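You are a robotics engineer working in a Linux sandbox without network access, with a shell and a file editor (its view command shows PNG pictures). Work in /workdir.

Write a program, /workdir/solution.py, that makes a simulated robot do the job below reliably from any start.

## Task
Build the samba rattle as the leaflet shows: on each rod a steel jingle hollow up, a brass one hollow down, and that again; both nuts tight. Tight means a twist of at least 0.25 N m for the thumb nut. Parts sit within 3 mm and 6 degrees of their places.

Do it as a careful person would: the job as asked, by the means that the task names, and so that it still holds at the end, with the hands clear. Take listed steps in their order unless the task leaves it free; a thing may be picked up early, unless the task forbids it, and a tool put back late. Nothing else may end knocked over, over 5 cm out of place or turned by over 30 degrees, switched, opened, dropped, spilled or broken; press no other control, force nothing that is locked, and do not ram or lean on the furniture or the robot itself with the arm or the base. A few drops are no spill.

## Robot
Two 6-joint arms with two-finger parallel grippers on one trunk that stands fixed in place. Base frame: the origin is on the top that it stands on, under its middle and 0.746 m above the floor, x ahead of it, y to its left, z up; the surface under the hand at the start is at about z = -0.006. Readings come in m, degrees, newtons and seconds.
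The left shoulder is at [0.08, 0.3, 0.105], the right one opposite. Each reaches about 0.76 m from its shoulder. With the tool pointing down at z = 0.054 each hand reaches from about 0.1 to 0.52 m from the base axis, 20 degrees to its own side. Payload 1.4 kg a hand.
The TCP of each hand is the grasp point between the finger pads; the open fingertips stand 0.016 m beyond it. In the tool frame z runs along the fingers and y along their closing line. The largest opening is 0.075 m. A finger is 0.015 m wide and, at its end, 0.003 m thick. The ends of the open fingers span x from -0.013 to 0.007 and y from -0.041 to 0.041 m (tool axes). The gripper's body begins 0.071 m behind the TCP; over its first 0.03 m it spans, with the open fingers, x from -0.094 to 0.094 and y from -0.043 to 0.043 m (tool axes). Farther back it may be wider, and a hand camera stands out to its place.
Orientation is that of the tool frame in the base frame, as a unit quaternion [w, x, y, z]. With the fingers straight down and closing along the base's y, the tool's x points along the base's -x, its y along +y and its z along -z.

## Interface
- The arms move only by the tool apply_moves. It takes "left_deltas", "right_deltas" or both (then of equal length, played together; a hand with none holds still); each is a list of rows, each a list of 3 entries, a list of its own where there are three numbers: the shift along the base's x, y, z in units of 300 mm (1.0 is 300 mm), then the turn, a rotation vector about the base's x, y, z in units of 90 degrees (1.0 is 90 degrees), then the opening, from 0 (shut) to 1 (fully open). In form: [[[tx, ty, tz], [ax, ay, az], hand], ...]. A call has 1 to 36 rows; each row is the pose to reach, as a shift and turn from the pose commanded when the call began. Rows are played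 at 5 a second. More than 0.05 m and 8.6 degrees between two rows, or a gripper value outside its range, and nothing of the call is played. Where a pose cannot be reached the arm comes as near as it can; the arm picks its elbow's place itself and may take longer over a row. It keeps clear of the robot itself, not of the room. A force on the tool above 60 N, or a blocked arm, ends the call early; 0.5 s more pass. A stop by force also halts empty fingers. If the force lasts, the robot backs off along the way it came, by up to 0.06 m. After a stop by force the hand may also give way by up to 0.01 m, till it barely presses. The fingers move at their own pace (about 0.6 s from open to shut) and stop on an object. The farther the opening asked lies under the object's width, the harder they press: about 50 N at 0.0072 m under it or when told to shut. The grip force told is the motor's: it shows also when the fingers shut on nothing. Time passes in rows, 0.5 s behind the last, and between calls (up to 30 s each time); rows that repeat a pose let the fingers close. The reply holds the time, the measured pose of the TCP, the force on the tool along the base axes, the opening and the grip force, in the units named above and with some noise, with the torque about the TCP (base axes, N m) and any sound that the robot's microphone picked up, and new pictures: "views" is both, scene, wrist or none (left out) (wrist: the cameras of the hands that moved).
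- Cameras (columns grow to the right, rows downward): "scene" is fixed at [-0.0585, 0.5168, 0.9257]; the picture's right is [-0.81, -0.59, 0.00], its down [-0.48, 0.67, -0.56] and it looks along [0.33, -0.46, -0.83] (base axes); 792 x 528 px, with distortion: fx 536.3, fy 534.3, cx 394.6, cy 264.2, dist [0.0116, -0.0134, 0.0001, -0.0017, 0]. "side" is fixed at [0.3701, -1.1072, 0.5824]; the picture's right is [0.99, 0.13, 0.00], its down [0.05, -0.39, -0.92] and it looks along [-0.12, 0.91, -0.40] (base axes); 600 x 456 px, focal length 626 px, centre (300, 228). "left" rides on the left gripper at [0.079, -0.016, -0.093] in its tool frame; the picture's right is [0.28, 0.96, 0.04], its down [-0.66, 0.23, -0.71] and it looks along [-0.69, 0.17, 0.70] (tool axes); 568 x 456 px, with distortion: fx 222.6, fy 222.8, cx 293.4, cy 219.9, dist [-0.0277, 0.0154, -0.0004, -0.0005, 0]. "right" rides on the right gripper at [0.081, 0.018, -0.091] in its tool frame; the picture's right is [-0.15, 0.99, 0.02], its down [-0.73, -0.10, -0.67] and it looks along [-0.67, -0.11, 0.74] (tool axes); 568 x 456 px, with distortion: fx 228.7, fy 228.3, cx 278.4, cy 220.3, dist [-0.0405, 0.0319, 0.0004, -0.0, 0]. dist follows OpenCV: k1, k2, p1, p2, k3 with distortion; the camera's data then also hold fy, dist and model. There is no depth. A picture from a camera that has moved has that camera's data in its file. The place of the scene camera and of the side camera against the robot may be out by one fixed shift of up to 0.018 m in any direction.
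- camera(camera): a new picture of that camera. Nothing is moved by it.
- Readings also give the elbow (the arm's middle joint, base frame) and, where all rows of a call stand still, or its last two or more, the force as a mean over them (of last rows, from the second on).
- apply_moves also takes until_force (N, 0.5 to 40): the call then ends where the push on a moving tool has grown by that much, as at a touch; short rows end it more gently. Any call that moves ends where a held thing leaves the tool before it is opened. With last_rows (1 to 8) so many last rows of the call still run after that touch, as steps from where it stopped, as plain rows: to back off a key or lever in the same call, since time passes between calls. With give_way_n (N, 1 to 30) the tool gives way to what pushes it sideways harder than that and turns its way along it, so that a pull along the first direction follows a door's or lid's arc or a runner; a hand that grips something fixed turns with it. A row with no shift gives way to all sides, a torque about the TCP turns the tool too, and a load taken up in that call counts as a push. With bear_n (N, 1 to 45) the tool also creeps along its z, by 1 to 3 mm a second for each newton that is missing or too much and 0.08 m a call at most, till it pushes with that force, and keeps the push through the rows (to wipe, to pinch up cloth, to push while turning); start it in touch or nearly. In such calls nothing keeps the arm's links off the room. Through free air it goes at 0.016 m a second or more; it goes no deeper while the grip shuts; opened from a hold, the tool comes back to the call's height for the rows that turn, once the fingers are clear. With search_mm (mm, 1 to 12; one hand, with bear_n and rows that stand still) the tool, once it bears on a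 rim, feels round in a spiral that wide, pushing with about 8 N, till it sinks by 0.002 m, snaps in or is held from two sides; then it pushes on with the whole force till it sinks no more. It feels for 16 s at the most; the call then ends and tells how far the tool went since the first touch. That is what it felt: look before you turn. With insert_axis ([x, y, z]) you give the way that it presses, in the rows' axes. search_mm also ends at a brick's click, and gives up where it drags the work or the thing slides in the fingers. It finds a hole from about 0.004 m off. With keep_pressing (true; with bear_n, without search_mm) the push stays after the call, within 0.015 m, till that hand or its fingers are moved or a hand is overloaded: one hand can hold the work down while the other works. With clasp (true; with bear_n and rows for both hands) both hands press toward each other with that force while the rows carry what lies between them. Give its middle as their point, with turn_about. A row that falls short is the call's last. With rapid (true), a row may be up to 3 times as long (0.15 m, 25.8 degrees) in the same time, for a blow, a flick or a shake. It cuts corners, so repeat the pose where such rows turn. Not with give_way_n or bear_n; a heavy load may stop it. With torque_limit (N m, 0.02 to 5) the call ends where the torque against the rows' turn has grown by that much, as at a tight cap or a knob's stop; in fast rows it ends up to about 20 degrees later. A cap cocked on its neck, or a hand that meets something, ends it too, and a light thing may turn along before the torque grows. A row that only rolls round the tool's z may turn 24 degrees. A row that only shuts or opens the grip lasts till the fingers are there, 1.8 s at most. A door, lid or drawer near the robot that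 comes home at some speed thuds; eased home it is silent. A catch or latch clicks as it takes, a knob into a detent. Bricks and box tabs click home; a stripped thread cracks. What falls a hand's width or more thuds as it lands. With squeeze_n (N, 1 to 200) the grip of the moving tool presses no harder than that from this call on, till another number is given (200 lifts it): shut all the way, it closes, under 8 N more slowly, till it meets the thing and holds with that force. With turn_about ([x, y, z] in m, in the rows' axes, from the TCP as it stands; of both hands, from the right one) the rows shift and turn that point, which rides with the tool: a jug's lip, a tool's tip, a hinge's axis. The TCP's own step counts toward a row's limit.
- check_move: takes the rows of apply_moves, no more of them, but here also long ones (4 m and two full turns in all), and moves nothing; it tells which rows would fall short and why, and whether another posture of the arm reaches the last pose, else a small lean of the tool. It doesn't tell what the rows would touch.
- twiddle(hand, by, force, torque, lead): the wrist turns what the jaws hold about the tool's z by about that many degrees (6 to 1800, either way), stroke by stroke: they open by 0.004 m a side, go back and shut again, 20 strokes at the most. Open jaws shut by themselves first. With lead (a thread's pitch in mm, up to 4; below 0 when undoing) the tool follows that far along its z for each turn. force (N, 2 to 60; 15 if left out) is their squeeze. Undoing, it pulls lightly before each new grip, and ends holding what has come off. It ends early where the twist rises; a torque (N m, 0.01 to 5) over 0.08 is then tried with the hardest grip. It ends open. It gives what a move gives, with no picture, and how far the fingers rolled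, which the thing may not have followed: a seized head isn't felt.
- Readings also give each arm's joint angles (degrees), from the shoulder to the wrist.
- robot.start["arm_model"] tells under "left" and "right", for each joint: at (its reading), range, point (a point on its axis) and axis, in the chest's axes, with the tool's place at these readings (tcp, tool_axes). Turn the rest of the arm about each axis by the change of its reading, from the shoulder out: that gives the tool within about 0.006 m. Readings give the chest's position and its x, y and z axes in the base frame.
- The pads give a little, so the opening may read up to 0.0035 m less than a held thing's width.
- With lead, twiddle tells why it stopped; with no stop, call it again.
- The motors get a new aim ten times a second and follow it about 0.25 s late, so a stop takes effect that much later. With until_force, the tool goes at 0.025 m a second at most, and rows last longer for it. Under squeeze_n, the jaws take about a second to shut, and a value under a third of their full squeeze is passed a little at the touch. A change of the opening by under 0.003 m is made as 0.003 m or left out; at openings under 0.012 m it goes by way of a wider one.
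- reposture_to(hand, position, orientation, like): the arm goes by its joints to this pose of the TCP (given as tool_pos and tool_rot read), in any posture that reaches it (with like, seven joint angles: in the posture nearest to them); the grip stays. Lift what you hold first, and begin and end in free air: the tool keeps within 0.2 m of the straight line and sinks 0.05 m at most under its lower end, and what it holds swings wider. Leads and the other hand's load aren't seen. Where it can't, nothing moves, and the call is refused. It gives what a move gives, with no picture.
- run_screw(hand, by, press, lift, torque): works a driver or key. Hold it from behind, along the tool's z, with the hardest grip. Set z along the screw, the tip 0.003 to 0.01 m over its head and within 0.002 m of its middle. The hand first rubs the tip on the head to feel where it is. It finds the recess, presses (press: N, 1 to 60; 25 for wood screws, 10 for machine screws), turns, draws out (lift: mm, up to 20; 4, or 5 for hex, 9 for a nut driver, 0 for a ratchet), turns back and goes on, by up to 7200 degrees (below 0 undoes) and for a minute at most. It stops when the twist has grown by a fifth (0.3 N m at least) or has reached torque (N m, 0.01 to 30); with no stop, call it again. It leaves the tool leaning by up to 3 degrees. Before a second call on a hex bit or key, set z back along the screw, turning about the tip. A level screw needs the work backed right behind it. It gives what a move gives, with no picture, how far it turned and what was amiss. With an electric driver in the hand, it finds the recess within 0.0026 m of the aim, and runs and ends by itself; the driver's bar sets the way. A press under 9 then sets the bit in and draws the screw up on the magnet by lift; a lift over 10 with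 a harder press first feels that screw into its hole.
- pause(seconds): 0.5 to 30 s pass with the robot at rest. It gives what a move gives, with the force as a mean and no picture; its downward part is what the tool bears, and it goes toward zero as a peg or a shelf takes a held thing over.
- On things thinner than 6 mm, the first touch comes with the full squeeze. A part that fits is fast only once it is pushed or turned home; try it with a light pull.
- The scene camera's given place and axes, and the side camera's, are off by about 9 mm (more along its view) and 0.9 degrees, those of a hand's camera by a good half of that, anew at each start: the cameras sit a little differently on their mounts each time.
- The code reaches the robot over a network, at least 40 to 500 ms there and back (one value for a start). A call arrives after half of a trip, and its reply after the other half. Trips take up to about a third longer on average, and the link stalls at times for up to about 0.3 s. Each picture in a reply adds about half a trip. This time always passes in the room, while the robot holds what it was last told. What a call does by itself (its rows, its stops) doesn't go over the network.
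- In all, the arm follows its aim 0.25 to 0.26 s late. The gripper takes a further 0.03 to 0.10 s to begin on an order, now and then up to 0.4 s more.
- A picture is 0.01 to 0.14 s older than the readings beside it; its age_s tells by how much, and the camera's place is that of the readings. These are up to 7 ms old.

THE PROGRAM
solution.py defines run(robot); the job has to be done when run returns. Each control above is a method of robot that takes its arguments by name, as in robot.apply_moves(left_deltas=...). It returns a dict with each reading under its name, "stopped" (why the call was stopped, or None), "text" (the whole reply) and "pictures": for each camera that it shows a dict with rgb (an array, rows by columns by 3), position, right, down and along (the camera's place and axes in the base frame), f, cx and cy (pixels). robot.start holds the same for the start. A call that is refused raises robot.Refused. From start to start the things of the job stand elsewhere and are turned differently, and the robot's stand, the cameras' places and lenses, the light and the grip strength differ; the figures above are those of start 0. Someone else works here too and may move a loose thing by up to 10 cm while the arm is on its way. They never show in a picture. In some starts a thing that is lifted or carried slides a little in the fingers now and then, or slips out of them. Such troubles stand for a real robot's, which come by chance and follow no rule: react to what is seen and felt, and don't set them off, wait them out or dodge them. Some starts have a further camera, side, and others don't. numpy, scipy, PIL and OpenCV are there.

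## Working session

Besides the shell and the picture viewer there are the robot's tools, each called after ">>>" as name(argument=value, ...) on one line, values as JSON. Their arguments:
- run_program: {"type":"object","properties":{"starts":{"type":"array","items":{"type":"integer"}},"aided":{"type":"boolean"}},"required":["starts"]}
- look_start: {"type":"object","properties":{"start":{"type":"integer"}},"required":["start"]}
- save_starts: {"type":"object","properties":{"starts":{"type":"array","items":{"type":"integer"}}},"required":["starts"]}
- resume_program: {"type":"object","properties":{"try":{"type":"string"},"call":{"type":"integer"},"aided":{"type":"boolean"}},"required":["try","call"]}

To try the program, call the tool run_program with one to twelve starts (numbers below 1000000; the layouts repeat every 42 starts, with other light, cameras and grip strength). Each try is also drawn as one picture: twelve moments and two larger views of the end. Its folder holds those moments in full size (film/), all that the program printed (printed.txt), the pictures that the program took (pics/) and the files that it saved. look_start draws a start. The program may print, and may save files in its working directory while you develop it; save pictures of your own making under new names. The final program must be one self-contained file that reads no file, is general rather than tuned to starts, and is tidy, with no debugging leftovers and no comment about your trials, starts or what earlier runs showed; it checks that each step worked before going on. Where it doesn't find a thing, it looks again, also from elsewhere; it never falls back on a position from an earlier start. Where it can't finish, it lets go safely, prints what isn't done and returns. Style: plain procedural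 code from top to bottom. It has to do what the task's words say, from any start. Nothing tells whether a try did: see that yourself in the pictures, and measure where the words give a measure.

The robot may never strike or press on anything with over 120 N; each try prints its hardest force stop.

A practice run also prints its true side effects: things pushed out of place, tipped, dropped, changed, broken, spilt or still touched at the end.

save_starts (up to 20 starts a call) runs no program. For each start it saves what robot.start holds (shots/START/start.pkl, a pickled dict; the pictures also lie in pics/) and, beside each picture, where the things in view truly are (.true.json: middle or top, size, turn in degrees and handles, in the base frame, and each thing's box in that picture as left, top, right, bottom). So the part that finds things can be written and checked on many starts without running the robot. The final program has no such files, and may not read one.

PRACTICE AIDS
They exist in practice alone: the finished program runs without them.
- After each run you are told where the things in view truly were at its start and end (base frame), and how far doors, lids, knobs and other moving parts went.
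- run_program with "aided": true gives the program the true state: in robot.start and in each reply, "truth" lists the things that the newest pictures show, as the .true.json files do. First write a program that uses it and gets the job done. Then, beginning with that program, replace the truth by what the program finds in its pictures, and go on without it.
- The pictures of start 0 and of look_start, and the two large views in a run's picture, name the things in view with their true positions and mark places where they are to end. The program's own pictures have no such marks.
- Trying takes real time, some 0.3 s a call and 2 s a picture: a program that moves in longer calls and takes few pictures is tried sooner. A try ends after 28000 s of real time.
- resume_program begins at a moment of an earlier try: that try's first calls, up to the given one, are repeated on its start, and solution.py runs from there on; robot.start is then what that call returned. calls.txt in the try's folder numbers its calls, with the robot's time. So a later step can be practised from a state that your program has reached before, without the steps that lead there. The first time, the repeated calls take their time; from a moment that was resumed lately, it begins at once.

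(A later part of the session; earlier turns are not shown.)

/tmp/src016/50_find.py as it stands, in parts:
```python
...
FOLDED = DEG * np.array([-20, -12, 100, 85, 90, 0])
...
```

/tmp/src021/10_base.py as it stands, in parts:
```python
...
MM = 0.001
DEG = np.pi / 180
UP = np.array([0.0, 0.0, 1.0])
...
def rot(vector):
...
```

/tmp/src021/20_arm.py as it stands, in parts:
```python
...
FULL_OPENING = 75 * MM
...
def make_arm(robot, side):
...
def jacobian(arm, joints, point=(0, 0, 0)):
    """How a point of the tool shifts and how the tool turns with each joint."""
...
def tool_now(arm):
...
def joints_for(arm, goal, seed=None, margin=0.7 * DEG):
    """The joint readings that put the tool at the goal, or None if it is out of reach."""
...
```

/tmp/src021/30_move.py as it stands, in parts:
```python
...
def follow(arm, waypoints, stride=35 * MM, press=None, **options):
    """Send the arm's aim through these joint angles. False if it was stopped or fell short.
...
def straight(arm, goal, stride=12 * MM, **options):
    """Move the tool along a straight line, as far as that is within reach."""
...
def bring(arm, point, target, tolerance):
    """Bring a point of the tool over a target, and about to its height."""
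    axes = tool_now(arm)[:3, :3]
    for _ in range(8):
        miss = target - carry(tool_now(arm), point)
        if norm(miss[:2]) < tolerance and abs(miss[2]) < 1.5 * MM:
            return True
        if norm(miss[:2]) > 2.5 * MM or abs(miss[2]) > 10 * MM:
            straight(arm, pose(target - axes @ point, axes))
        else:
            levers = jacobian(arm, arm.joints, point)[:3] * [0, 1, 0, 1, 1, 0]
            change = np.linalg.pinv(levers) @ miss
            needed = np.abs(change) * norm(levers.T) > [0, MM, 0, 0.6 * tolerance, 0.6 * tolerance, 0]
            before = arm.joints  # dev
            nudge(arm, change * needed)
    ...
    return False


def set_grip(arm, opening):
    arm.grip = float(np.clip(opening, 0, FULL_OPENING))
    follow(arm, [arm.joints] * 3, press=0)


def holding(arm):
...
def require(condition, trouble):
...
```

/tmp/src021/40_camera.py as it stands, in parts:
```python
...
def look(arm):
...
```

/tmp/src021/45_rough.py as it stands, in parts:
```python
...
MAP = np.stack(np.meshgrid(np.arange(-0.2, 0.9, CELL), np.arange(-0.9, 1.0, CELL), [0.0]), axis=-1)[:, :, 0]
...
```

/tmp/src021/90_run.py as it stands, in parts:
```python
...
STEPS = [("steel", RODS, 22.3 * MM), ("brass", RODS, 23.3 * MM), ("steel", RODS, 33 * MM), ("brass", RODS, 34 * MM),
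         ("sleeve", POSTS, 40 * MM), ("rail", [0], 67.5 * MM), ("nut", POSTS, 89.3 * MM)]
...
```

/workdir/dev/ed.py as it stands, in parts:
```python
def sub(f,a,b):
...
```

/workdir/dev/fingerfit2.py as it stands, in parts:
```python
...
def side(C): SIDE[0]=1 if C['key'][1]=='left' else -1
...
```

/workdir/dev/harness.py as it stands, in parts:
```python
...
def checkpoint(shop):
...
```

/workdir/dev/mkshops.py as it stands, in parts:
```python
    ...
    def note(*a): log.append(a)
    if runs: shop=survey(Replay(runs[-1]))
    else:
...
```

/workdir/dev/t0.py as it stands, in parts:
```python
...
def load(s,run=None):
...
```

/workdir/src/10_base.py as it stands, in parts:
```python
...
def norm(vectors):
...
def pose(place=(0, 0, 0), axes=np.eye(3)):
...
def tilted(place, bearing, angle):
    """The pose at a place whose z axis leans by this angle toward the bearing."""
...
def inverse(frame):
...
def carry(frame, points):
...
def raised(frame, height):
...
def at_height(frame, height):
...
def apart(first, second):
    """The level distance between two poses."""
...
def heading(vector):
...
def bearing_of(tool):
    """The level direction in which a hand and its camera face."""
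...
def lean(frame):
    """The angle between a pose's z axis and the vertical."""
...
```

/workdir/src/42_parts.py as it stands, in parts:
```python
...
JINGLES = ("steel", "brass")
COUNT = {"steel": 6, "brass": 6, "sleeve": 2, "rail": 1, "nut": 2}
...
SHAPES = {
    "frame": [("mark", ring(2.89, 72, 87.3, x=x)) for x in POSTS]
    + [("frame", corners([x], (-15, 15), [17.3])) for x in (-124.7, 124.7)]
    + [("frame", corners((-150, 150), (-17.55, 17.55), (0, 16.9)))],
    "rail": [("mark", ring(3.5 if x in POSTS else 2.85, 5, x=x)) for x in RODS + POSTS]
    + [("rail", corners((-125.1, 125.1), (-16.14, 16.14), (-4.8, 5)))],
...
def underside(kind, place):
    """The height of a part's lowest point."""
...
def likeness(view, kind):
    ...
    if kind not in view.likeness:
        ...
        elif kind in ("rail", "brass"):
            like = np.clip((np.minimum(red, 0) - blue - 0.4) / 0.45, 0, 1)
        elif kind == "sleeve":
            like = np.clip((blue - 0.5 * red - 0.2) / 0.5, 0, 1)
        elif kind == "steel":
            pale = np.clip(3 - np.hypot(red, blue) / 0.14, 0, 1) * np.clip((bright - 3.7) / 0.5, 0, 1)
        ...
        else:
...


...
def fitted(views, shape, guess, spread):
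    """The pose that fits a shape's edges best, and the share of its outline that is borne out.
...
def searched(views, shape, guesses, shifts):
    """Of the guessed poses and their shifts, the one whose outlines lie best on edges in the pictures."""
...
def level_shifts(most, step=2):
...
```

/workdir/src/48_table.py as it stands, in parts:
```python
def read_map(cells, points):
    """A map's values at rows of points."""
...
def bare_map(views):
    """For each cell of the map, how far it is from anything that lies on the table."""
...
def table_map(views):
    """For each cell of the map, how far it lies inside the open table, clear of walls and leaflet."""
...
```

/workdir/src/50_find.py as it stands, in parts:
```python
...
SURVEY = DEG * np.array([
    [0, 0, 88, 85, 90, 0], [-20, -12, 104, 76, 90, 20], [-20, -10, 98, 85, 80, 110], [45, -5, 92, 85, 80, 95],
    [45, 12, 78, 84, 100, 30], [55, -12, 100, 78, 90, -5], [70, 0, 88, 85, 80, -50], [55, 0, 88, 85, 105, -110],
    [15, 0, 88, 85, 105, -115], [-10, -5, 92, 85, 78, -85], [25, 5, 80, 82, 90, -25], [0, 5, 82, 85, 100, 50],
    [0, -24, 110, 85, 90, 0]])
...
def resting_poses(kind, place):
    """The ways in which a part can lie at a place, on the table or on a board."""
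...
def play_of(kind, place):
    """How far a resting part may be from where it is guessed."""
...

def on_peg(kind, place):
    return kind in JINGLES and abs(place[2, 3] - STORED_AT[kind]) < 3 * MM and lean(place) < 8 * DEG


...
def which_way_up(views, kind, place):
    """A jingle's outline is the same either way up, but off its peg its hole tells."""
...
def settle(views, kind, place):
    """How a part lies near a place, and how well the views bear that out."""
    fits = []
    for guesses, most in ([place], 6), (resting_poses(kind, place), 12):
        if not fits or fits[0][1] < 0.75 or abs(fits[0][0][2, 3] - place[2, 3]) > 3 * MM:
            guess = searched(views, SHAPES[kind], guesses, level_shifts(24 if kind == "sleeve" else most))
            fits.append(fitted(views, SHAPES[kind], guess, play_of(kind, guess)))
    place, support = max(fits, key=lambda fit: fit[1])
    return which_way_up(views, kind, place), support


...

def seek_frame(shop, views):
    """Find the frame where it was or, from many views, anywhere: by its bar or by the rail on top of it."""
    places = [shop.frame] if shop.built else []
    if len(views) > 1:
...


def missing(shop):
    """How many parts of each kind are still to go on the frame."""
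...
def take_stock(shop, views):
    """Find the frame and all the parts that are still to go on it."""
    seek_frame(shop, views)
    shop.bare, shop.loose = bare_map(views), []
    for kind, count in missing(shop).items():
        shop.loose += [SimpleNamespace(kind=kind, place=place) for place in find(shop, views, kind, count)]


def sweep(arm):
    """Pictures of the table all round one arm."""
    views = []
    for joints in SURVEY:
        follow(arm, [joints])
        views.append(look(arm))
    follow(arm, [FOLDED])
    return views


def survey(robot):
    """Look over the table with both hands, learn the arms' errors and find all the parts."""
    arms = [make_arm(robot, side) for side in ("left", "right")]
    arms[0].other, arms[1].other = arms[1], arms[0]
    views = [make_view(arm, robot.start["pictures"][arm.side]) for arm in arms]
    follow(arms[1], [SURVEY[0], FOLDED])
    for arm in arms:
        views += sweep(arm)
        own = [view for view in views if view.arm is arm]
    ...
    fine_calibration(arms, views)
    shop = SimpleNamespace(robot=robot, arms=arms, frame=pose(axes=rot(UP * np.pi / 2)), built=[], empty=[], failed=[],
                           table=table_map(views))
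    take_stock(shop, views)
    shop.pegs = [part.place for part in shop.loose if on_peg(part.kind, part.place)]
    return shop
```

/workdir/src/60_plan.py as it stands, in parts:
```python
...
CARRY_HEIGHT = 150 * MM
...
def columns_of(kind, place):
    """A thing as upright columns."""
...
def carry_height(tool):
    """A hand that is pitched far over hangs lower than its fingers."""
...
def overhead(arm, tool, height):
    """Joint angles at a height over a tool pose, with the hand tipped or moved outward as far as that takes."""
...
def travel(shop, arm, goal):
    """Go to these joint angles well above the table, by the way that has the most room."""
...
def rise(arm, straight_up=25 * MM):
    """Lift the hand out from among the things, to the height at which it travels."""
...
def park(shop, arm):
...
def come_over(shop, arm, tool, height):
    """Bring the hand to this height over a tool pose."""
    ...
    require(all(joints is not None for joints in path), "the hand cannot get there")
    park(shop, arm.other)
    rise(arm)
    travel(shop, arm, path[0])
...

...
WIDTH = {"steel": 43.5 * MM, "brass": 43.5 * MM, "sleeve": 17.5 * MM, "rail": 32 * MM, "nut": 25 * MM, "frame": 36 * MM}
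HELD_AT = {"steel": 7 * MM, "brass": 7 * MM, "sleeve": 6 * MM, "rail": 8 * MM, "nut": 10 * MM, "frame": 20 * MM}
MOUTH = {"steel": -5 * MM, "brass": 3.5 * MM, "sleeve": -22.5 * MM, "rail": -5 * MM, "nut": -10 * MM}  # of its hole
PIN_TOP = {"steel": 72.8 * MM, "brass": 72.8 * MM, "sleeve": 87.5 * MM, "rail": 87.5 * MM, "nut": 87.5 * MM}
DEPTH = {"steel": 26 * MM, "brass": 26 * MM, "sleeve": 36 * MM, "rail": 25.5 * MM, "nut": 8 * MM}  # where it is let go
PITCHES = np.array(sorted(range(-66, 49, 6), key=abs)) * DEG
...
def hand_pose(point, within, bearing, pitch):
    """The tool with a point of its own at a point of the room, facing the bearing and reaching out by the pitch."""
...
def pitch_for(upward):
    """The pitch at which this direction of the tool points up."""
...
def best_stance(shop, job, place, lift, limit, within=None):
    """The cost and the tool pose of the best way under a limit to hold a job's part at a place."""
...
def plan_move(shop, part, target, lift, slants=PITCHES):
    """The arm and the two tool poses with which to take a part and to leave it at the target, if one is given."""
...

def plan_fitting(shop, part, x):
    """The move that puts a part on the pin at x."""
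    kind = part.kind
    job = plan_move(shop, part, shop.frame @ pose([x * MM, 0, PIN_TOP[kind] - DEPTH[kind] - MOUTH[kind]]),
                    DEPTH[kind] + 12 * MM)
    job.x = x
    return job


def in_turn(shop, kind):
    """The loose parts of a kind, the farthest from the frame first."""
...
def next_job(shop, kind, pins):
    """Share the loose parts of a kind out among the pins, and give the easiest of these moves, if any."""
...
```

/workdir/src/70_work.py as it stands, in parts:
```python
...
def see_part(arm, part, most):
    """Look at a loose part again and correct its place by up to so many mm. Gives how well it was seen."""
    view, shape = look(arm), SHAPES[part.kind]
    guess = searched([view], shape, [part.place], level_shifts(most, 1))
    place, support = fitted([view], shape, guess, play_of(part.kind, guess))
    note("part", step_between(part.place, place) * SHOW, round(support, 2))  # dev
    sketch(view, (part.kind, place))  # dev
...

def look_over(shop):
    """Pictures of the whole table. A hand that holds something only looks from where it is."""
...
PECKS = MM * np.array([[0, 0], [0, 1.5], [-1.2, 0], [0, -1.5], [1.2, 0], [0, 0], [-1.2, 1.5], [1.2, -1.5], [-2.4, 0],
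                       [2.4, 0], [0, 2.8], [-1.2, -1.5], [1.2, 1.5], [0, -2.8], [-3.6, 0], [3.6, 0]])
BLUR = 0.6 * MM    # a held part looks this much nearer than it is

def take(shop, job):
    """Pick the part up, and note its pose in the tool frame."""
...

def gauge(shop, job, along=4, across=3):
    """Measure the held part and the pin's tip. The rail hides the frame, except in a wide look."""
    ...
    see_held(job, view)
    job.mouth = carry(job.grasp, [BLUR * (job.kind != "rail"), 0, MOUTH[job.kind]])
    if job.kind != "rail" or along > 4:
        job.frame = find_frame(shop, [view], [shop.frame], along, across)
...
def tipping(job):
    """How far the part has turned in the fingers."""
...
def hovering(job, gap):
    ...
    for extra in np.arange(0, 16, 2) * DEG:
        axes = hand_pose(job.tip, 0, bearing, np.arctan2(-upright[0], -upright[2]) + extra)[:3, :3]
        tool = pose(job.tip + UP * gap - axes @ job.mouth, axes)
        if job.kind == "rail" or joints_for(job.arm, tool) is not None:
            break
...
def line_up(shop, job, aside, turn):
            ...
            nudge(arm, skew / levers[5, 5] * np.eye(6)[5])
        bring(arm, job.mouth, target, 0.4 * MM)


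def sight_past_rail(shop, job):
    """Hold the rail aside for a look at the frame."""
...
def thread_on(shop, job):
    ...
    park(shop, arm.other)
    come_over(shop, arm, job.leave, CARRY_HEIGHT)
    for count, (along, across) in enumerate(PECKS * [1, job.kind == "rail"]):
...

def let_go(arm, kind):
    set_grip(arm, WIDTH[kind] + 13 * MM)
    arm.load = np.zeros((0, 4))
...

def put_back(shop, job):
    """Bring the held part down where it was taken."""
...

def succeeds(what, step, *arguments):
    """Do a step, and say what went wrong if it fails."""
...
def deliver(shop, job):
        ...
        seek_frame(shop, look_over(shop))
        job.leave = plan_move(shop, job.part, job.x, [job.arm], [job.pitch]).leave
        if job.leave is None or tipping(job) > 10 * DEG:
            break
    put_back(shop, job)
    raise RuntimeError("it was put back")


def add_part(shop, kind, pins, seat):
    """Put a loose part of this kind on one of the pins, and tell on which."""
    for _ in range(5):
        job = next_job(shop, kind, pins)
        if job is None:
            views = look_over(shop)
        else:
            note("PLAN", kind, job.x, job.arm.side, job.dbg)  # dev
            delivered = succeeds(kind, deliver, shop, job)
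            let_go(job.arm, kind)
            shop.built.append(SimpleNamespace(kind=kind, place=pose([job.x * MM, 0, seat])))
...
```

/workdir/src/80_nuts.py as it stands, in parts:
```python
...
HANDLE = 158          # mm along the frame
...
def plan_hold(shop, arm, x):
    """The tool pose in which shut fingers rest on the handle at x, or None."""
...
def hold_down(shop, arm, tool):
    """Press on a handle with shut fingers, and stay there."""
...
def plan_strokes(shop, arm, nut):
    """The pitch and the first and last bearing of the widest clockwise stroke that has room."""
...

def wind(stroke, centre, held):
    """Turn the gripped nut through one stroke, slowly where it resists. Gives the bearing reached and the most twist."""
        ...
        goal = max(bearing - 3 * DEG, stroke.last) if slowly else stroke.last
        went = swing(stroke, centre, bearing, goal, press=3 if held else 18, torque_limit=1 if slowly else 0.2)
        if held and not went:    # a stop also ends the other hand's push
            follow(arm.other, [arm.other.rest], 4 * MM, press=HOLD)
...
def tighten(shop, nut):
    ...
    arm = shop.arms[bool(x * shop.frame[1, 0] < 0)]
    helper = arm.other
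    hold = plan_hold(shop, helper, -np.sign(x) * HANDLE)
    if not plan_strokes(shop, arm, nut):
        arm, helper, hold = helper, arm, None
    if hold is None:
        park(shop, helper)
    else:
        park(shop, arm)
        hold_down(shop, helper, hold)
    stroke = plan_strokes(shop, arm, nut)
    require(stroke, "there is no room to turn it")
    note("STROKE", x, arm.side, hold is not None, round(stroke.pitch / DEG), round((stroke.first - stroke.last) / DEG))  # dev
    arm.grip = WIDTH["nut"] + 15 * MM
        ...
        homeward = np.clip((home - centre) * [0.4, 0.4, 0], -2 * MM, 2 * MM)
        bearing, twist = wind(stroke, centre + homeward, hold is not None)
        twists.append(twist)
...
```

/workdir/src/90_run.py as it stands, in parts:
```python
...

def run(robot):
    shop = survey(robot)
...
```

```bash
cd /workdir && cat dev/t0.py dev/ed.py dev/state.py dev/n.sh && python3 - <<'E'
exec(open('dev/ed.py').read())
sub('src/50_find.py','''    fits = []
    for guesses, most in ([place], 6), (resting_poses(kind, place), 12):
        if not fits or fits[0][1] < 0.75 or abs(fits[0][0][2, 3] - place[2, 3]) > 3 * MM:
            guess = searched(views, SHAPES[kind], guesses, level_shifts(24 if kind == "sleeve" else most))
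            fits.append(fitted(views, SHAPES[kind], guess, play_of(kind, guess)))
    place, support = max(fits, key=lambda fit: fit[1])
    return which_way_up(views, kind, place), support
''','''    stored, support = fitted_near(views, kind, [place], 24 if kind == "sleeve" else 6)
    likely = abs(stored[2, 3] - place[2, 3]) < 3 * MM
    if support < 0.75 or not likely:
        other, other_support = fitted_near(views, kind, resting_poses(kind, place), 24 if kind == "sleeve" else 12)
        if other_support > support + 0.12 * likely:
            return which_way_up(views, kind, other), other_support
    return which_way_up(views, kind, stored), support
''')
sub('src/50_find.py','''def on_peg(kind, place):''','''def fitted_near(views, kind, guesses, most, step=2):
    """The pose of a resting part within so many mm of one of the guesses, and how well it is borne out."""
    guess = searched(views, SHAPES[kind], guesses, level_shifts(most, step))
    return fitted(views, SHAPES[kind], guess, play_of(kind, guess))


def on_peg(kind, place):''')
sub('src/42_parts.py','''            like = np.clip((np.minimum(red, 0) - blue - 0.4) / 0.45, 0, 1)
''','''            like = np.clip((np.minimum(red, 0) - blue - 0.4) / 0.45, 0, 1)
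            glare = (view.image / view.arm.balance)[..., 1] > 235
            like = np.where(glare & (kind == "brass"), cv2.dilate(like, np.ones((11, 11))), like)
''')
E
(python3 dev/mkshops.py 0 > /tmp/mk0.txt 2>&1 &); (python3 dev/mkshops.py 1 > /tmp/mk1.txt 2>&1 &)
```

```text
import sys,time;sys.path.insert(0,'/workdir/dev')
from replay import *
exec(source())
STARTS=(3,12,14,21,22,24,26,29,33,37)
def load(s,run=None):
    R=Replay(run or f'007_start{s}');arms=[make_arm(R,h) for h in('left','right')];V={}
    for a in arms:
        V[a.side]=[make_view(a,R.start['pictures'][a.side])]
        for i in range(1,len(R.L)):
            if 'left_tool_pos' not in R.L[i][2]: continue
            take_readings(a,R.L[i][2])
            if a.side in R.L[i][2]['pictures'] and a.joints[0]>-25*DEG: V[a.side].append(make_view(a,R.get(i)['pictures'][a.side]))
    T={}
    for _,_,r in R.L:
        for t in r.get('truth',[]): T[t['name'],tuple(np.round(t['centre'],2))]=t
    return R,arms,V,list(T.values())
def bgr(v): return np.clip(v.image[...,::-1],0,255).astype(np.uint8).copy()
def dots(im,uv,col,s=1):
    for u in uv:
        if np.abs(u).max()<3000: cv2.circle(im,(int(round((u[0]+.5)*s-.5)),int(round((u[1]+.5)*s-.5))),0 if s<3 else 1,col,-1)
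def loadc(s,name='rough'):
    R,arms,V,T=load(s)
    for a,x in zip(arms,pickle.load(open(f'/workdir/dev/cache/{name}{s}.pkl','rb'))):
        a.errors,a.mount,a.balance=x
        for v in V[a.side]:
            v.image=v.image*a.balance;place_view(v);v.mask=hand_mask(v)
    return R,arms,V,T
NUTS={3:[(99,159),(193,149)],12:[(614-360,313),(657-360,354)],14:[(818-720,301),(920-720,228)],21:[(1172-1080,281),(1319-1080,271)],22:[(1622-1440,191),(1662-1440,189)],
24:[(96,824-560),(137,880-560)],26:[(560-360,949-560),(534-360,1020-560)],29:[(831-720,803-560),(910-720,806-560)],33:[(1272-1080,762-560),(1295-1080,781-560)],37:[(1647-1440,781-560),(1658-1440,826-560)]}
NUTS={s:[np.array([(x/0.8+50)*CELL,(y/0.8+150)*CELL,0])+MAP[0,0] for x,y in v] for s,v in NUTS.items()}
def note(*a): pass
if os.path.exists('/tmp/a.png'): os.remove('/tmp/a.png')
def sub(f,a,b):
    f='/workdir/'+f;s=open(f).read();assert s.count(a)==1,(f,a,s.count(a));open(f,'w').write(s.replace(a,b))
import sys,pickle,zlib,base64,numpy as np
s=pickle.load(open(sys.argv[1],'rb'));s.table=(s.table/0.004).round().clip(-30,30).astype(np.int8)
open('/tmp/state.py','w').write('\n_STATE=%r\n'%base64.b64encode(zlib.compress(pickle.dumps(s),9)))
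#!/bin/bash
# n.sh run from to [pattern]
awk -v a=$2 -v b=$3 '$1>=a && $1<=b' /workdir/runs/$1/notes.txt | grep -E "${4:-.}" | grep -v nudge | cut -c1-${5:-130}
```

```bash
cd /workdir && python3 - <<'E'
exec(open('dev/ed.py').read())
# ---- moving
sub('src/30_move.py','''            levers = jacobian(arm, arm.joints, point)[:3] * [0, 1, 0, 1, 1, 0]
            change = np.linalg.pinv(levers) @ miss
            needed = np.abs(change) * norm(levers.T) > [0, MM, 0, 0.6 * tolerance, 0.6 * tolerance, 0]
''','''            used = [0, 1, 0, 1, 1, 0] if np.sin(arm.joints[4]) > 0.64 else [1, 1, 1, 0, 0, 0]
            levers = jacobian(arm, arm.joints, point)[:3] * used
            change = np.linalg.pinv(levers) @ miss
            needed = np.abs(change) * norm(levers.T) > np.where(np.eye(6)[1], MM, 0.6 * tolerance)
''')
sub('src/30_move.py','''def set_grip(arm, opening):
    arm.grip = float(np.clip(opening, 0, FULL_OPENING))
    follow(arm, [arm.joints] * 3, press=0)''','''def set_grip(arm, opening, press=0):
    arm.grip = float(np.clip(opening, 0, FULL_OPENING))
    follow(arm, [arm.joints] * 3, press=press)''')
# ---- planning
sub('src/60_plan.py','''def plan_fitting(shop, part, x):
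    """The move that puts a part on the pin at x."""
    kind = part.kind
    job = plan_move(shop, part, shop.frame @ pose([x * MM, 0, PIN_TOP[kind] - DEPTH[kind] - MOUTH[kind]]),
                    DEPTH[kind] + 12 * MM)
    job.x = x
    return job
''','''def on_pin(shop, kind, x):
    """The pose in which a part is let go on the pin at x."""
    return shop.frame @ pose([x * MM, 0, PIN_TOP[kind] - DEPTH[kind] - MOUTH[kind]])


def plan_fitting(shop, part, x):
    job = plan_move(shop, part, on_pin(shop, part.kind, x), DEPTH[part.kind] + 12 * MM)
    job.x = x
    return job
''')
open('src/60_plan.py','a').write('''

def awkwardness(shop, kind, place, shifts=0):
    """How hard it is for both arms to reach a part, or for each to reach its end of the frame; 1 is the limit."""
    leftward = place[:3, 0] * np.sign(place[1, 0]) * 0.13 * (kind == "frame")
    reaches = [norm((place[:3, 3] + shifts + arm.mirror * leftward - arm.points[0])[..., :2]) for arm in shop.arms]
    return np.abs(np.array(reaches) - 0.36).max(axis=0) / 0.2


def free_places(shop, part):
    """Poses in which a part can be laid on the bare table, the roomiest and handiest first."""
    turns = [(turn, 0) for turn in (range(45, 136, 15) if part.kind in ("frame", "rail") else [0])]
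    turns += [(90, 90), (-90, 90)] * bool(part.kind not in JINGLES and np.sin(lean(part.place)) > 0.7)
    grid, rated = MAP[::5, ::5].reshape(-1, 3), []
    for turn, tilt in turns:
        way = tilted(np.zeros(3), turn * DEG, tilt * DEG)
        way = raised(way, -underside(part.kind, way))
        columns = columns_of(part.kind, way)
        room, walls = [(read_map(cells, grid[:, None] + columns[:, :3]) - columns[:, 3]).min(axis=1)
                       for cells in (shop.bare, shop.table)]
        worth = (np.minimum(room, 35 * MM) + 0.3 * np.minimum(walls, 0.13) - 0.1 * (tilt > 0) + (room > 4 * MM)
                 - 0.06 * awkwardness(shop, part.kind, way, grid) ** 2)
        for _ in range(5):
            best = worth.argmax()
            rated.append((worth[best], pose(grid[best]) @ way))
            worth[norm(grid - grid[best]) < 80 * MM] = 0
    return [place for worth, place in sorted(rated, key=lambda rating: -rating[0]) if worth > 0.5]
''')
# ---- work
sub('src/70_work.py','''    view, shape = look(arm), SHAPES[part.kind]
    guess = searched([view], shape, [part.place], level_shifts(most, 1))
    place, support = fitted([view], shape, guess, play_of(part.kind, guess))
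''','''    view = look(arm)
    place, support = fitted_near([view], part.kind, [part.place], most, 1)
''')
s=open('src/70_work.py').read()
a=s.index('def take(shop, job):');b=s.index('def gauge(')
s=s[:a]+'''def close_on(job, place, press=0):
    """Grip the part that is at this pose, and note its pose in the tool frame."""
    arm = job.arm
    set_grip(arm, WIDTH[job.kind] - 8 * MM, press)
    require(holding(arm), "the fingers closed on nothing")
    job.grasp = job.first_grasp = inverse(tool_now(arm)) @ place
    job.grasp[1, 3] = 0
    note("gripped", round(arm.opening / MM, 1), arm.reply[arm.side + "_grip_force"], job.grasp[:3, 3] / MM)  # dev


def take(shop, job):
    """Pick the part up. Beside one that lies flat, the fingertips press lightly on the table."""
    arm, part, kind = job.arm, job.part, job.kind
    flat = norm(job.within - UP * HELD_AT[kind]) > 0.1 * MM
    arm.grip = WIDTH[kind] + 30 * MM
    come_over(shop, arm, job.take, job.take[2, 3] + 50 * MM)
    if see_part(arm, part, 12) < 0.35:
        shop.empty.append(part.place)
        raise RuntimeError("it is not where it was")
    arm.grip = WIDTH[kind] + 13 * MM
    job.take = pose(part.place[:3, 3] - carry(job.take, job.within)) @ job.take
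    straight(arm, raised(job.take, 38 * MM))
    bring(arm, job.within, part.place[:3, 3] + UP * 38 * MM, 2 * MM)
    require(apart(tool_now(arm), job.take) < 4 * MM, "the hand did not get over it")
    straight(arm, raised(job.take, 3 * MM * flat), 6 * MM)
    require(tool_now(arm)[2, 3] < job.take[2, 3] + (8 + 3 * flat) * MM, "the fingers met something")
    see_part(arm, part, 3)
    bring(arm, job.within, part.place[:3, 3] + UP * 3 * MM * flat, 1 * MM)
    if flat:
        straight(arm, raised(tool_now(arm), -4 * MM), 3 * MM, press=2.5)
    close_on(job, tilted(part.place[:3, 3], bearing_of(tool_now(arm)), job.slant - pitch_for(job.take[2])), 2.5 * flat)
    shop.loose = [other for other in shop.loose if other is not part]
    if kind in ("rail", "frame"):
        arm.load = columns_of(kind, np.eye(4))[::4]
        arm.load[:, :3] = carry(job.grasp, arm.load[:, :3])
    rise(arm)


'''+s[b:]
a=s.index('def put_back(shop, job):');b=s.index('def succeeds(')
s=s[:a]+'''def put_down(shop, job, tool, place):
    """Bring the held part down to a place on the table or on a peg, with the tool in the pose for that."""
    arm = job.arm
    come_over(shop, arm, tool, tool[2, 3] + 40 * MM)
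    straight(arm, raised(tool, 20 * MM))
    require(holding(arm), "it slipped out of the fingers")
    centre, spot = job.grasp[:3, 3], place[:3, 3]
    for along in PECKS[:, 0] if on_peg(job.kind, place) else [0]:
        bring(arm, centre, spot + rot(UP * bearing_of(tool)) @ [along, 0, 15 * MM], 0.4 * MM)
        straight(arm, raised(tool_now(arm), -16 * MM), 4 * MM, press=0)
        note("back", (carry(tool_now(arm), centre) - spot) / MM)  # dev
        if carry(tool_now(arm), centre)[2] < spot[2] + 3 * MM:
            return


'''+s[b:]
open('src/70_work.py','w').write(s)
sub('src/70_work.py','''    job.mouth = carry(job.grasp, [BLUR * (job.kind != "rail"), 0, MOUTH[job.kind]])
''','''    blur = BLUR * (job.kind != "rail") * np.clip(1 + job.slant / (45 * DEG), 0, 1)
    job.mouth = carry(job.grasp, [blur, 0, MOUTH[job.kind]])
''')
sub('src/70_work.py','''        axes = hand_pose(job.tip, 0, bearing, np.arctan2(-upright[0], -upright[2]) + extra)[:3, :3]
        tool = pose(job.tip + UP * gap - axes @ job.mouth, axes)
''','''        tool = hand_pose(job.tip + UP * gap, job.mouth, bearing, pitch_for(upright) + extra)
''')
sub('src/70_work.py','''        bring(arm, job.mouth, target, 0.4 * MM)

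''','''        bring(arm, job.mouth, target, 0.4 * MM)
    require(norm(miss[:2]) < 3 * MM, "the hand does not get over the pin")

''')
sub('src/70_work.py','''    park(shop, arm.other)
    come_over(shop, arm, job.leave, CARRY_HEIGHT)''','''    come_over(shop, arm, job.leave, CARRY_HEIGHT)''')
sub('src/70_work.py','''        job.leave = plan_move(shop, job.part, job.x, [job.arm], [job.pitch]).leave
        if job.leave is None or tipping(job) > 10 * DEG:
            break
    put_back(shop, job)
    raise RuntimeError("it was put back")
''','''        job.leave = best_stance(shop, job, on_pin(shop, job.kind, job.x), job.lift, 40, job.within)[1]
        if job.leave is None or tipping(job) > 10 * DEG:
            break
    put_down(shop, job, job.take, job.part.place)
    raise RuntimeError("it was put back")


def hand_over(shop, first, second):
    """Pass a part from hand to hand in mid-air, so that the second one has it the other way up."""
    giver, taker, part = first.arm, second.arm, first.part
    part.place = tilted([0.3, 0, 0.25], giver.mirror * np.pi / 2, -np.pi / 2)
    offer = part.place @ pose(axes=rot(UP * giver.mirror * np.pi / 2)) @ inverse(first.grasp)
    reaching = hand_pose(np.zeros(3), second.within, 0, 0)
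    back = pose(-UP * 50 * MM)
    taker.grip = WIDTH[part.kind] + 25 * MM
    for arm, tool in (giver, offer), (taker, part.place @ reaching @ back):
        joints = joints_for(arm, tool, DEG * np.array([22, 0, 80, 10, 90 + 65 * arm.mirror, 80 * (arm is giver)]))
        require(joints is not None, "the hands cannot meet")
        travel(shop, arm, joints)
        arm.rest = joints
    axes = part.place[:3, :3]
    for gap, most in (22 * MM, 10), (0, 4):
        require(holding(giver) and see_part(taker, part, most) > 0.2, "the other hand does not find it")
        straight(taker, pose(part.place[:3, 3], axes) @ reaching @ pose(-UP * gap), 6 * MM)
    close_on(second, pose(part.place[:3, 3], axes))
    set_grip(giver, WIDTH[part.kind] + 25 * MM)
    straight(giver, offer @ back)
    giver.rest = FOLDED
    park(shop, giver)
    taker.rest = FOLDED


def turn_over(shop, part):
    """Lay a part that is upside down on a bare place, the right way up."""
    first = plan_move(shop, part, None, 0, np.pi + PITCHES[:5])
    require(first.arm, "no hand can take it")
    second = SimpleNamespace(arm=first.arm.other, kind=part.kind, part=part, slant=0, within=UP * 10 * MM)
    places = [raised(place, 3 * MM) for place in free_places(shop, part)]
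    stances = [best_stance(shop, second, place, 40 * MM, 3, second.within) + (place,) for place in places]
    stances = [stance for stance in stances if stance[1] is not None]
    require(stances, "there is no place to lay it")
    take(shop, first)
    hand_over(shop, first, second)
    put_down(shop, second, *stances[0][1:])
    let_go(second.arm, part.kind)


def lay_ready(shop, part, x=None):
    """Lay a part where and how it can be fitted on the pin at x, or the frame where both hands can work on it."""
    if lean(part.place) > 112 * DEG:
        return turn_over(shop, part)
    for place in free_places(shop, part):
        if x is None or plan_fitting(shop, SimpleNamespace(kind=part.kind, place=place), x).cost < 8:
            job = plan_move(shop, part, place, 40 * MM, PITCHES[:3] if x is None else PITCHES)
            if job.arm:
                note("LAY", part.kind, job.arm.side, job.dbg, place[:3, 3] / MM)  # dev
                take(shop, job)
                put_down(shop, job, job.leave, place)
                return let_go(job.arm, part.kind)
    raise RuntimeError("no hand can take it to a better place")


def clear_away(shop):
    """Take both hands off the work, the one that is higher first."""
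    for arm in sorted(shop.arms, key=lambda arm: -tool_now(arm)[2, 3]):
        if holding(arm):
            set_grip(arm, arm.opening + 15 * MM)
        arm.rest = FOLDED
        park(shop, arm)
''')
sub('src/70_work.py','''    for _ in range(5):
        job = next_job(shop, kind, pins)
        if job is None:
            views = look_over(shop)
''','''    for _ in range(8):
        job, parts = next_job(shop, kind, pins), in_turn(shop, kind)
        if job is None:
            if parts and not succeeds(kind, lay_ready, shop, parts[0], pins[0]):
                clear_away(shop)
            views = look_over(shop, closely=not parts)
''')
sub('src/70_work.py','def look_over(shop):','def look_over(shop, closely=False):')
sub('src/70_work.py','views += sweep(arm)','views += sweep(arm, closely)')
sub('src/50_find.py','''def sweep(arm):
    """Pictures of the table all round one arm."""
    views = []
    for joints in SURVEY:
        follow(arm, [joints])
        views.append(look(arm))
''','''def sweep(arm, closely=False):
    """Pictures of the table all round one arm; for a close search also from between the usual places."""
    views = []
    for joints, following in zip(SURVEY, np.roll(SURVEY, -1, axis=0)):
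        for share in (0, 0.5) if closely else [0]:
            follow(arm, [joints + share * (following - joints)])
            views.append(look(arm))
''')
E
cat /tmp/mk0.txt /tmp/mk1.txt
```

```text
(no output)
```

```bash
cd /workdir && python3 - <<'E'
exec(open('dev/ed.py').read())
s=open('src/70_work.py').read()
a=s.index('def hand_over(');b=s.index('def lay_ready(')
s=s[:a]+'''def receive(job, offered):
    """Close in on a part that the other hand holds out, and grip it."""
    part = SimpleNamespace(kind=job.kind, place=offered)
    for gap, most in (22 * MM, 10), (0, 4):
        require(holding(job.arm.other) and see_part(job.arm, part, most) > 0.2, "the other hand does not find it")
        offered = pose(part.place[:3, 3], offered[:3, :3])
        straight(job.arm, offered @ hand_pose(UP * gap, job.within, 0, 0), 6 * MM)
    close_on(job, offered)


def hand_over(shop, first, second):
    """Pass a part from hand to hand, so that the second one has it the other way up. Gives the job that holds it."""
    giver, taker = first.arm, second.arm
    offered = tilted([0.3, 0, 0.25], giver.mirror * np.pi / 2, -np.pi / 2)
    tools = (offered @ pose(axes=rot(UP * giver.mirror * np.pi / 2)) @ inverse(first.grasp),
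             offered @ hand_pose(UP * 50 * MM, second.within, 0, 0))
    taker.grip = WIDTH[first.kind] + 25 * MM
    for arm, tool in zip((giver, taker), tools):
        joints = joints_for(arm, tool)
        require(joints is not None, "the hands cannot meet")
        travel(shop, arm, joints)
        arm.rest = joints
    job = second if succeeds(first.kind, receive, second, offered) else first
    free = job.arm.other
    set_grip(free, WIDTH[job.kind] + 25 * MM)
    straight(free, tool_now(free) @ pose(-UP * 50 * MM))
    free.rest = FOLDED
    park(shop, free)
    job.arm.rest = FOLDED
    return job


def turn_over(shop, part):
    """Lay a part that is upside down on a bare place, the right way up."""
    first = plan_move(shop, part, None, 0, np.pi + PITCHES[:5])
    require(first.arm, "no hand can take it")
    first.leave, first.target = first.take, part.place
    second = SimpleNamespace(arm=first.arm.other, kind=part.kind, part=part, slant=0, within=UP * 10 * MM, leave=None)
    for place in free_places(shop, part):
        if second.leave is None:
            second.target = at_height(place, max(place[2, 3], 6 * MM))
            second.leave = best_stance(shop, second, second.target, 40 * MM, 3, second.within)[1]
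    require(second.leave is not None, "there is no place to lay it")
    take(shop, first)
    job = hand_over(shop, first, second)
    put_down(shop, job, job.leave, job.target)
    let_go(job.arm, part.kind)


'''+s[b:]
open('src/70_work.py','w').write(s)
s=open('src/80_nuts.py').read()
s=s[:s.index('\n\ndef clear_away')]
open('src/80_nuts.py','w').write(s)
sub('src/80_nuts.py','def wind(stroke, centre, held):','def wind(stroke, centre):')
sub('src/80_nuts.py','press=3 if held else 18,','press=3,')
sub('src/80_nuts.py','if held and not went:','if not went:')
sub('src/80_nuts.py','''    helper = arm.other
    hold = plan_hold(shop, helper, -np.sign(x) * HANDLE)
    if not plan_strokes(shop, arm, nut):
        arm, helper, hold = helper, arm, None
    if hold is None:
        park(shop, helper)
    else:
        park(shop, arm)
        hold_down(shop, helper, hold)
''','''    hold = plan_hold(shop, arm.other, -np.sign(x) * HANDLE)
    require(hold is not None, "the other hand cannot hold the frame")
    hold_down(shop, arm.other, hold)
''')
sub('src/80_nuts.py','x, arm.side, hold is not None, round','x, arm.side, round')
sub('src/80_nuts.py','wind(stroke, centre + homeward, hold is not None)','wind(stroke, centre + homeward)')
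sub('src/50_find.py','''def survey(robot):
    """Look over the table with both hands, learn the arms' errors and find all the parts."""
    arms = [make_arm(robot, side) for side in ("left", "right")]
    arms[0].other, arms[1].other = arms[1], arms[0]
    views''','''def open_shop(robot):
    """What is known about the arms and the things, before the first look."""
    arms = [make_arm(robot, side) for side in ("left", "right")]
    arms[0].other, arms[1].other = arms[1], arms[0]
    return SimpleNamespace(robot=robot, arms=arms, frame=pose(axes=rot(UP * np.pi / 2)),
                           built=[], loose=[], pegs=[], empty=[], failed=[], tight=0)


def survey(shop):
    """Look over the table with both hands, learn the arms' errors and find all the parts."""
    arms, robot = shop.arms, shop.robot
    views''')
sub('src/50_find.py','''    shop = SimpleNamespace(robot=robot, arms=arms, frame=pose(axes=rot(UP * np.pi / 2)), built=[], empty=[], failed=[],
                           table=table_map(views))
    take_stock(shop, views)
    shop.pegs = [part.place for part in shop.loose if on_peg(part.kind, part.place)]
    return shop
''','''    shop.table = table_map(views)
    take_stock(shop, views)
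    shop.pegs = [part.place for part in shop.loose if on_peg(part.kind, part.place)]
''')
sub('src/50_find.py','''    seek_frame(shop, views)
    shop.bare, shop.loose = bare_map(views), []
''','''    shop.bare, shop.loose = bare_map(views), []
    seek_frame(shop, views)
''')
s=open('src/90_run.py').read()
s=s[:s.index('def run(robot):')]+'''def set_frame_handy(shop):
    """Move the bare frame if the two hands cannot work on it where it stands."""
    for _ in range(2):
        if awkwardness(shop, "frame", shop.frame) > 1:
            succeeds("frame", lay_ready, shop, SimpleNamespace(kind="frame", place=shop.frame))
            clear_away(shop)
            take_stock(shop, look_over(shop))


def make_tight(shop, nut):
    for _ in range(4):
        tight = succeeds("nut", tighten, shop, nut)
        clear_away(shop)
        if tight:
            shop.tight += 1
            return
        seek_frame(shop, look_over(shop))
    raise RuntimeError("a nut could not be tightened")


def run(robot):
    shop = open_shop(robot)
    try:
        survey(shop)
        set_frame_handy(shop)
        for kind, pins, seat in STEPS:
            checkpoint(shop)  # dev
            pins = list(pins)
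            while pins:
                pins.remove(add_part(shop, kind, pins, seat))
        for nut in shop.built[-2:]:
            checkpoint(shop)  # dev
            make_tight(shop, nut)
        print("The rattle is built and both nuts are tight.")
    except (RuntimeError, robot.Refused) as trouble:
        print(f"Not finished: {trouble}.")
        print(f"Parts not fitted: {dict(missing(shop))}. Nuts not tight: {COUNT['nut'] - shop.tight}.")
        clear_away(shop)
'''
open('src/90_run.py','w').write(s)
sub('src/70_work.py','''            if parts and not succeeds(kind, lay_ready, shop, parts[0], pins[0]):
                clear_away(shop)
''','''            if parts:
                succeeds(kind, lay_ready, shop, parts[0], pins[0])
                clear_away(shop)
''')
sub('src/70_work.py','''    put_down(shop, job, job.leave, job.target)
    let_go(job.arm, part.kind)
''','''    put_down(shop, job, job.leave, job.target)
''')
sub('src/70_work.py','''                put_down(shop, job, job.leave, place)
                return let_go(job.arm, part.kind)
''','''                return put_down(shop, job, job.leave, place)
''')
sub('src/70_work.py','''        if holding(arm):
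            set_grip(arm, arm.opening + 15 * MM)
        arm.rest = FOLDED''','''        if holding(arm):
            let_go(arm, arm.opening)
        arm.rest = FOLDED''')
sub('src/70_work.py','''def let_go(arm, kind):
    set_grip(arm, WIDTH[kind] + 13 * MM)''','''def let_go(arm, width):
    set_grip(arm, width + 13 * MM)''')
sub('src/70_work.py','let_go(job.arm, kind)','let_go(job.arm, WIDTH[kind])')
E
cat /tmp/mk0.txt /tmp/mk1.txt; ps aux | grep mkshops | head -3; ls -lt dev/cache | head -4
```

```text
agent     7835  0.0  0.0   4320  2608 ?        S    13:33   0:00 grep mkshops
total 185984
-rw-r--r-- 1 agent agent 4260310 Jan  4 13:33 shop8.pkl
-rw-r--r-- 1 agent agent 4253790 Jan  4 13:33 shop9.pkl
-rw-r--r-- 1 agent agent 4254109 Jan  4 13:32 shop6.pkl
```

```bash
cd /workdir && sed -i 's/if runs: shop=survey(Replay(runs\[-1\]))/if runs: shop=open_shop(Replay(runs[-1]));survey(shop)/' dev/mkshops.py && cat > dev/feas.py <<'E'
exec(open('/workdir/dev/lo.py').read())
def over_ok(arm,tool,h): return all(overhead(arm,tool,max(h,l)) is not None for l in (carry_height(tool),110*MM,0))
def plan_lay(shop,part,x):
    for place in free_places(shop, part):
        if x is None or plan_fitting(shop, SimpleNamespace(kind=part.kind, place=place), x).cost < 8:
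            job = plan_move(shop, part, place, 40 * MM, PITCHES[:3] if x is None else PITCHES)
            if job.arm: return job
for s in list(range(42))[int(sys.argv[1])::2] if len(sys.argv)==2 else sys.argv[2:]:
    shop=pickle.load(open(f'/workdir/dev/cache/{"" if str(s)[0]=="d" else "shop"}{s}.pkl','rb'));t=time.process_time();out=[]
    for a in shop.arms: a.joints=a.aim=FOLDED
    aw=awkwardness(shop,'frame',shop.frame)
    if aw>1:
        j=plan_lay(shop,SimpleNamespace(kind='frame',place=shop.frame),None)
        out.append(f'FRAME {(shop.frame[:2,3]/MM).round()} {heading(shop.frame[:3,0])/DEG:.0f} ->'+(f'{j.arm.side} {(j.target[:2,3]/MM).round()} {heading(j.target[:3,0])/DEG:.0f} c{j.cost:.1f} {j.dbg} aw{awkwardness(shop,"frame",j.target):.2f}' if j else 'NONE'))
        if j: shop.frame=j.target
    for kind,pins,seat in STEPS:
        pins=list(pins)
        while pins:
            job=next_job(shop,kind,pins)
            if job is None:
                P=in_turn(shop,kind)
                if not P: out.append(kind+' MISSING');break
                if lean(P[0].place)>112*DEG:
                    f=plan_move(shop,P[0],None,0,np.pi+PITCHES[:5]);out.append(f'{kind} TURN c{f.cost:.1f}');P[0].place=free_places(shop,P[0])[0];continue
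                j=plan_lay(shop,P[0],pins[0])
                out.append(f'{kind} LAY {(P[0].place[:2,3]/MM).round()} ->'+(f'{j.arm.side} {(j.target[:2,3]/MM).round()} l{lean(j.target)/DEG:.0f} c{j.cost:.1f} {j.dbg}' if j else 'NONE'))
                if not j: shop.loose.remove(P[0]) if False else None;break
                P[0].place=j.target;continue
            ok=over_ok(job.arm,job.take,job.take[2,3]+50*MM) and over_ok(job.arm,job.leave,CARRY_HEIGHT)
            if job.cost>2.5 or not ok: out.append(f'{kind}{job.x}{job.arm.side[0]} c{job.cost:.1f} {job.dbg}'+' NOOVER'*(not ok))
            shop.loose=[p for p in shop.loose if p is not job.part];shop.built.append(SimpleNamespace(kind=kind,place=pose([job.x*MM,0,seat])));pins.remove(job.x)
    ns=''
    for nut in [p for p in shop.built if p.kind=='nut']:
        x=nut.place[0,3]/MM;arm=shop.arms[bool(x*shop.frame[1,0]<0)];hold=plan_hold(shop,arm.other,-np.sign(x)*HANDLE)
        if hold is None: ns+=' NOHOLD';continue
        arm.other.rest=joints_for(arm.other,hold,margin=-1);st=plan_strokes(shop,arm,nut);arm.other.rest=FOLDED
        ns+=f' h{pitch_for(hold[2])/DEG:.0f}/'+(f'p{st.pitch/DEG:.0f}s{(st.first-st.last)/DEG:.0f}' if st else 'NOSTROKE')
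    print(s,f'aw{aw:.2f} t{time.process_time()-t:.0f}',ns,'|','; '.join(out),flush=True)
E
sleep 420; cat /tmp/mk0.txt /tmp/mk1.txt; pgrep -f mkshops
```

```text
12 17 12 (np.float64(0.47), 'brass') []
22 17 12 (np.float64(0.67), 'brass') [('sleeve', 90)]
30 17 12 (np.float64(0.71), 'brass') [('nut', 90)]
```

```bash
cd /workdir && (python3 dev/feas.py 0 > /tmp/f0.txt 2>&1 &); python3 dev/feas.py 1 > /tmp/f1.txt 2>&1; sleep 20; sort -n /tmp/f0.txt /tmp/f1.txt | cut -c1-330
```

```text
Still running in the background as job /tmp/bash_jobs.1000/2efc5d9eb418 (pid 7985).
```

```bash
sort -n /tmp/f0.txt /tmp/f1.txt | cut -c1-330
```

```text
0 aw0.41 t57  h0/p6s180 h0/p0s180 | 
1 aw0.40 t46  h0/p0s180 h0/p12s150 | 
2 aw0.44 t58  h0/p0s180 h0/p6s180 | 
3 aw0.36 t41  h0/p0s180 h0/p0s180 | 
4 aw0.31 t57  h0/p0s180 h0/p6s180 | 
5 aw0.20 t82  h0/p0s180 h0/p18s135 | 
6 aw0.36 t61  h0/p0s180 h0/p0s180 | 
7 aw0.32 t57  h0/p12s150 h18/p0s180 | 
8 aw0.45 t60  h0/p6s180 h0/p0s180 | 
9 aw0.15 t48  h0/p0s180 h0/p0s180 | 
10 aw0.43 t61  h0/p0s180 h0/p6s180 | sleeve-106r c3.3 (-36, -36, 1.93)
11 aw0.43 t36  h0/p0s180 h0/p0s180 | 
12 aw0.08 t89  h0/p0s180 h18/p0s180 | nut106l c2.5 (42, 42, 1.52)
13 aw0.57 t64  h0/p0s180 h0/p6s180 | sleeve-106l c2.5 (42, 42, 1.53)
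14 aw0.54 t79  h18/p0s180 h0/p24s120 | sleeve-106l c2.7 (-6, -6, 2.65); sleeve106l c4.3 (42, 42, 3.34)
15 aw0.34 t39  h0/p0s180 h0/p0s180 | 
16 aw0.38 t38  h0/p0s180 h0/p0s180 | 
17 aw0.10 t86  h0/p6s180 h0/p6s180 | sleeve106l c3.2 (36, 36, 2.43)
19 aw0.66 t72  h12/p0s180 h0/p36s120 | nut-106l c8.1 (-24, -24, 7.38)
```

```bash
cd /workdir && cat > /tmp/ho.py <<'E'
exec(open('/workdir/dev/lo.py').read())
np.set_printoptions(precision=1,suppress=True,linewidth=200)
for s in (0,5,9):
  shop=pickle.load(open(f'/workdir/dev/cache/shop{s}.pkl','rb'))
  for giver in shop.arms:
    taker=giver.other
    for p in (0,-12,12)[:3 if s==0 else 1]:
      grasp=pose([0,0,0.015],rot([0,p*DEG,0]))
      offered = tilted([0.3, 0, 0.25], giver.mirror * np.pi / 2, -np.pi / 2)
      tools = (offered @ pose(axes=rot(UP * giver.mirror * np.pi / 2)) @ inverse(grasp),offered @ hand_pose(UP * 50 * MM, UP*0.01, 0, 0),offered @ hand_pose(UP * 0, UP*0.01, 0, 0))
      J=[joints_for(a,t) for a,t in zip((giver,taker,taker),tools)]
      print(s,giver.side,p,[None if j is None else j/DEG for j in J],(tools[0]@giver.mount)[:3,3]/MM)
E
python3 /tmp/ho.py
```

```text
0 left 0 [array([ 23.4,  -3.5, 136.4, -47.6,  23.9,  91.5]), array([ 15.7, -18.6, 137.3, -28.2,  13.9,  -0.4]), array([ 25.9, -14.1, 134.2, -30.3,  24.1,   0.1])] [215.6 116.  266.3]
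0 left -12 [array([ 23. ,   5.1, 128.1, -49.3,  11.5,  92.8]), array([ 15.7, -18.6, 137.3, -28.2,  13.9,  -0.4]), array([ 25.9, -14.1, 134.2, -30.3,  24.1,   0.1])] [241.6 131.  266.3]
0 left 12 [array([ 25.8, -12.4, 143.7, -45.5,  38.2,  91.2]), array([ 15.7, -18.6, 137.3, -28.2,  13.9,  -0.4]), array([ 25.9, -14.1, 134.2, -30.3,  24.1,   0.1])] [193.3  95.9 266.3]
0 right 0 [array([ 21.4,  -0.9, 133.9, -43.1,  19.5,  90. ]), array([ 17.8, -22. , 139.3, -31.3,  18.6,   0.8]), array([ 28.2, -16.9, 136.1, -33.5,  29. ,   1.2])] [224.1 -98.8 273.5]
0 right -12 [array([ 21.1,   7.2, 125.2, -42.3,   7.2,  89.8]), array([ 17.8, -22. , 139.3, -31.3,  18.6,   0.8]), array([ 28.2, -16.9, 136.1, -33.5,  29. ,   1.2])] [ 246.3 -112.4  273.5]
0 right 12 [array([ 23.4,  -9.5, 141.6, -42.2,  33.5,  90.2]), array([ 17.8, -22. , 139.3, -31.3,  18.6,   0.8]), array([ 28.2, -16.9, 136.1, -33.5,  29. ,   1.2])] [205.2 -80.8 273.5]
5 left 0 [array([ 21.7,   1.4, 132.9, -42.5,  21.9,  88.2]), array([ 16.5, -12.3, 133.8, -24.9,  15.8,  -0.8]), array([ 25.8,  -7.9, 130.5, -26.7,  25. ,  -0. ])] [210.9 114.3 264.3]
5 right 0 [array([ 21.8,   5.1, 129.2, -38.8,  21. ,  90.3]), array([ 16.2, -16.6, 137.1, -27.8,  16.7,  -2.6]), array([ 26.1, -12.1, 133.9, -29.6,  26.6,  -2.1])] [ 222.5 -107.7  270. ]
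9 left 0 [array([ 23.7,  -3.9, 135.9, -46.3,  23.9,  89.1]), array([ 18.3, -20.1, 137.8, -29. ,  19.8,   2.8]), array([ 28.5, -15.2, 134.6, -31. ,  30. ,   3.1])] [213.9 109.4 274.3]
9 right 0 [array([ 23.8,  -2.1, 134.8, -44.9,  25.2,  93.6]), array([ 18.1, -21.9, 138.9, -31.2,  18.5,  -1. ]), array([ 28.5, -16.9, 135.7, -33.1,  28.9,  -0.8])] [ 220.4 -107.   260. ]
```

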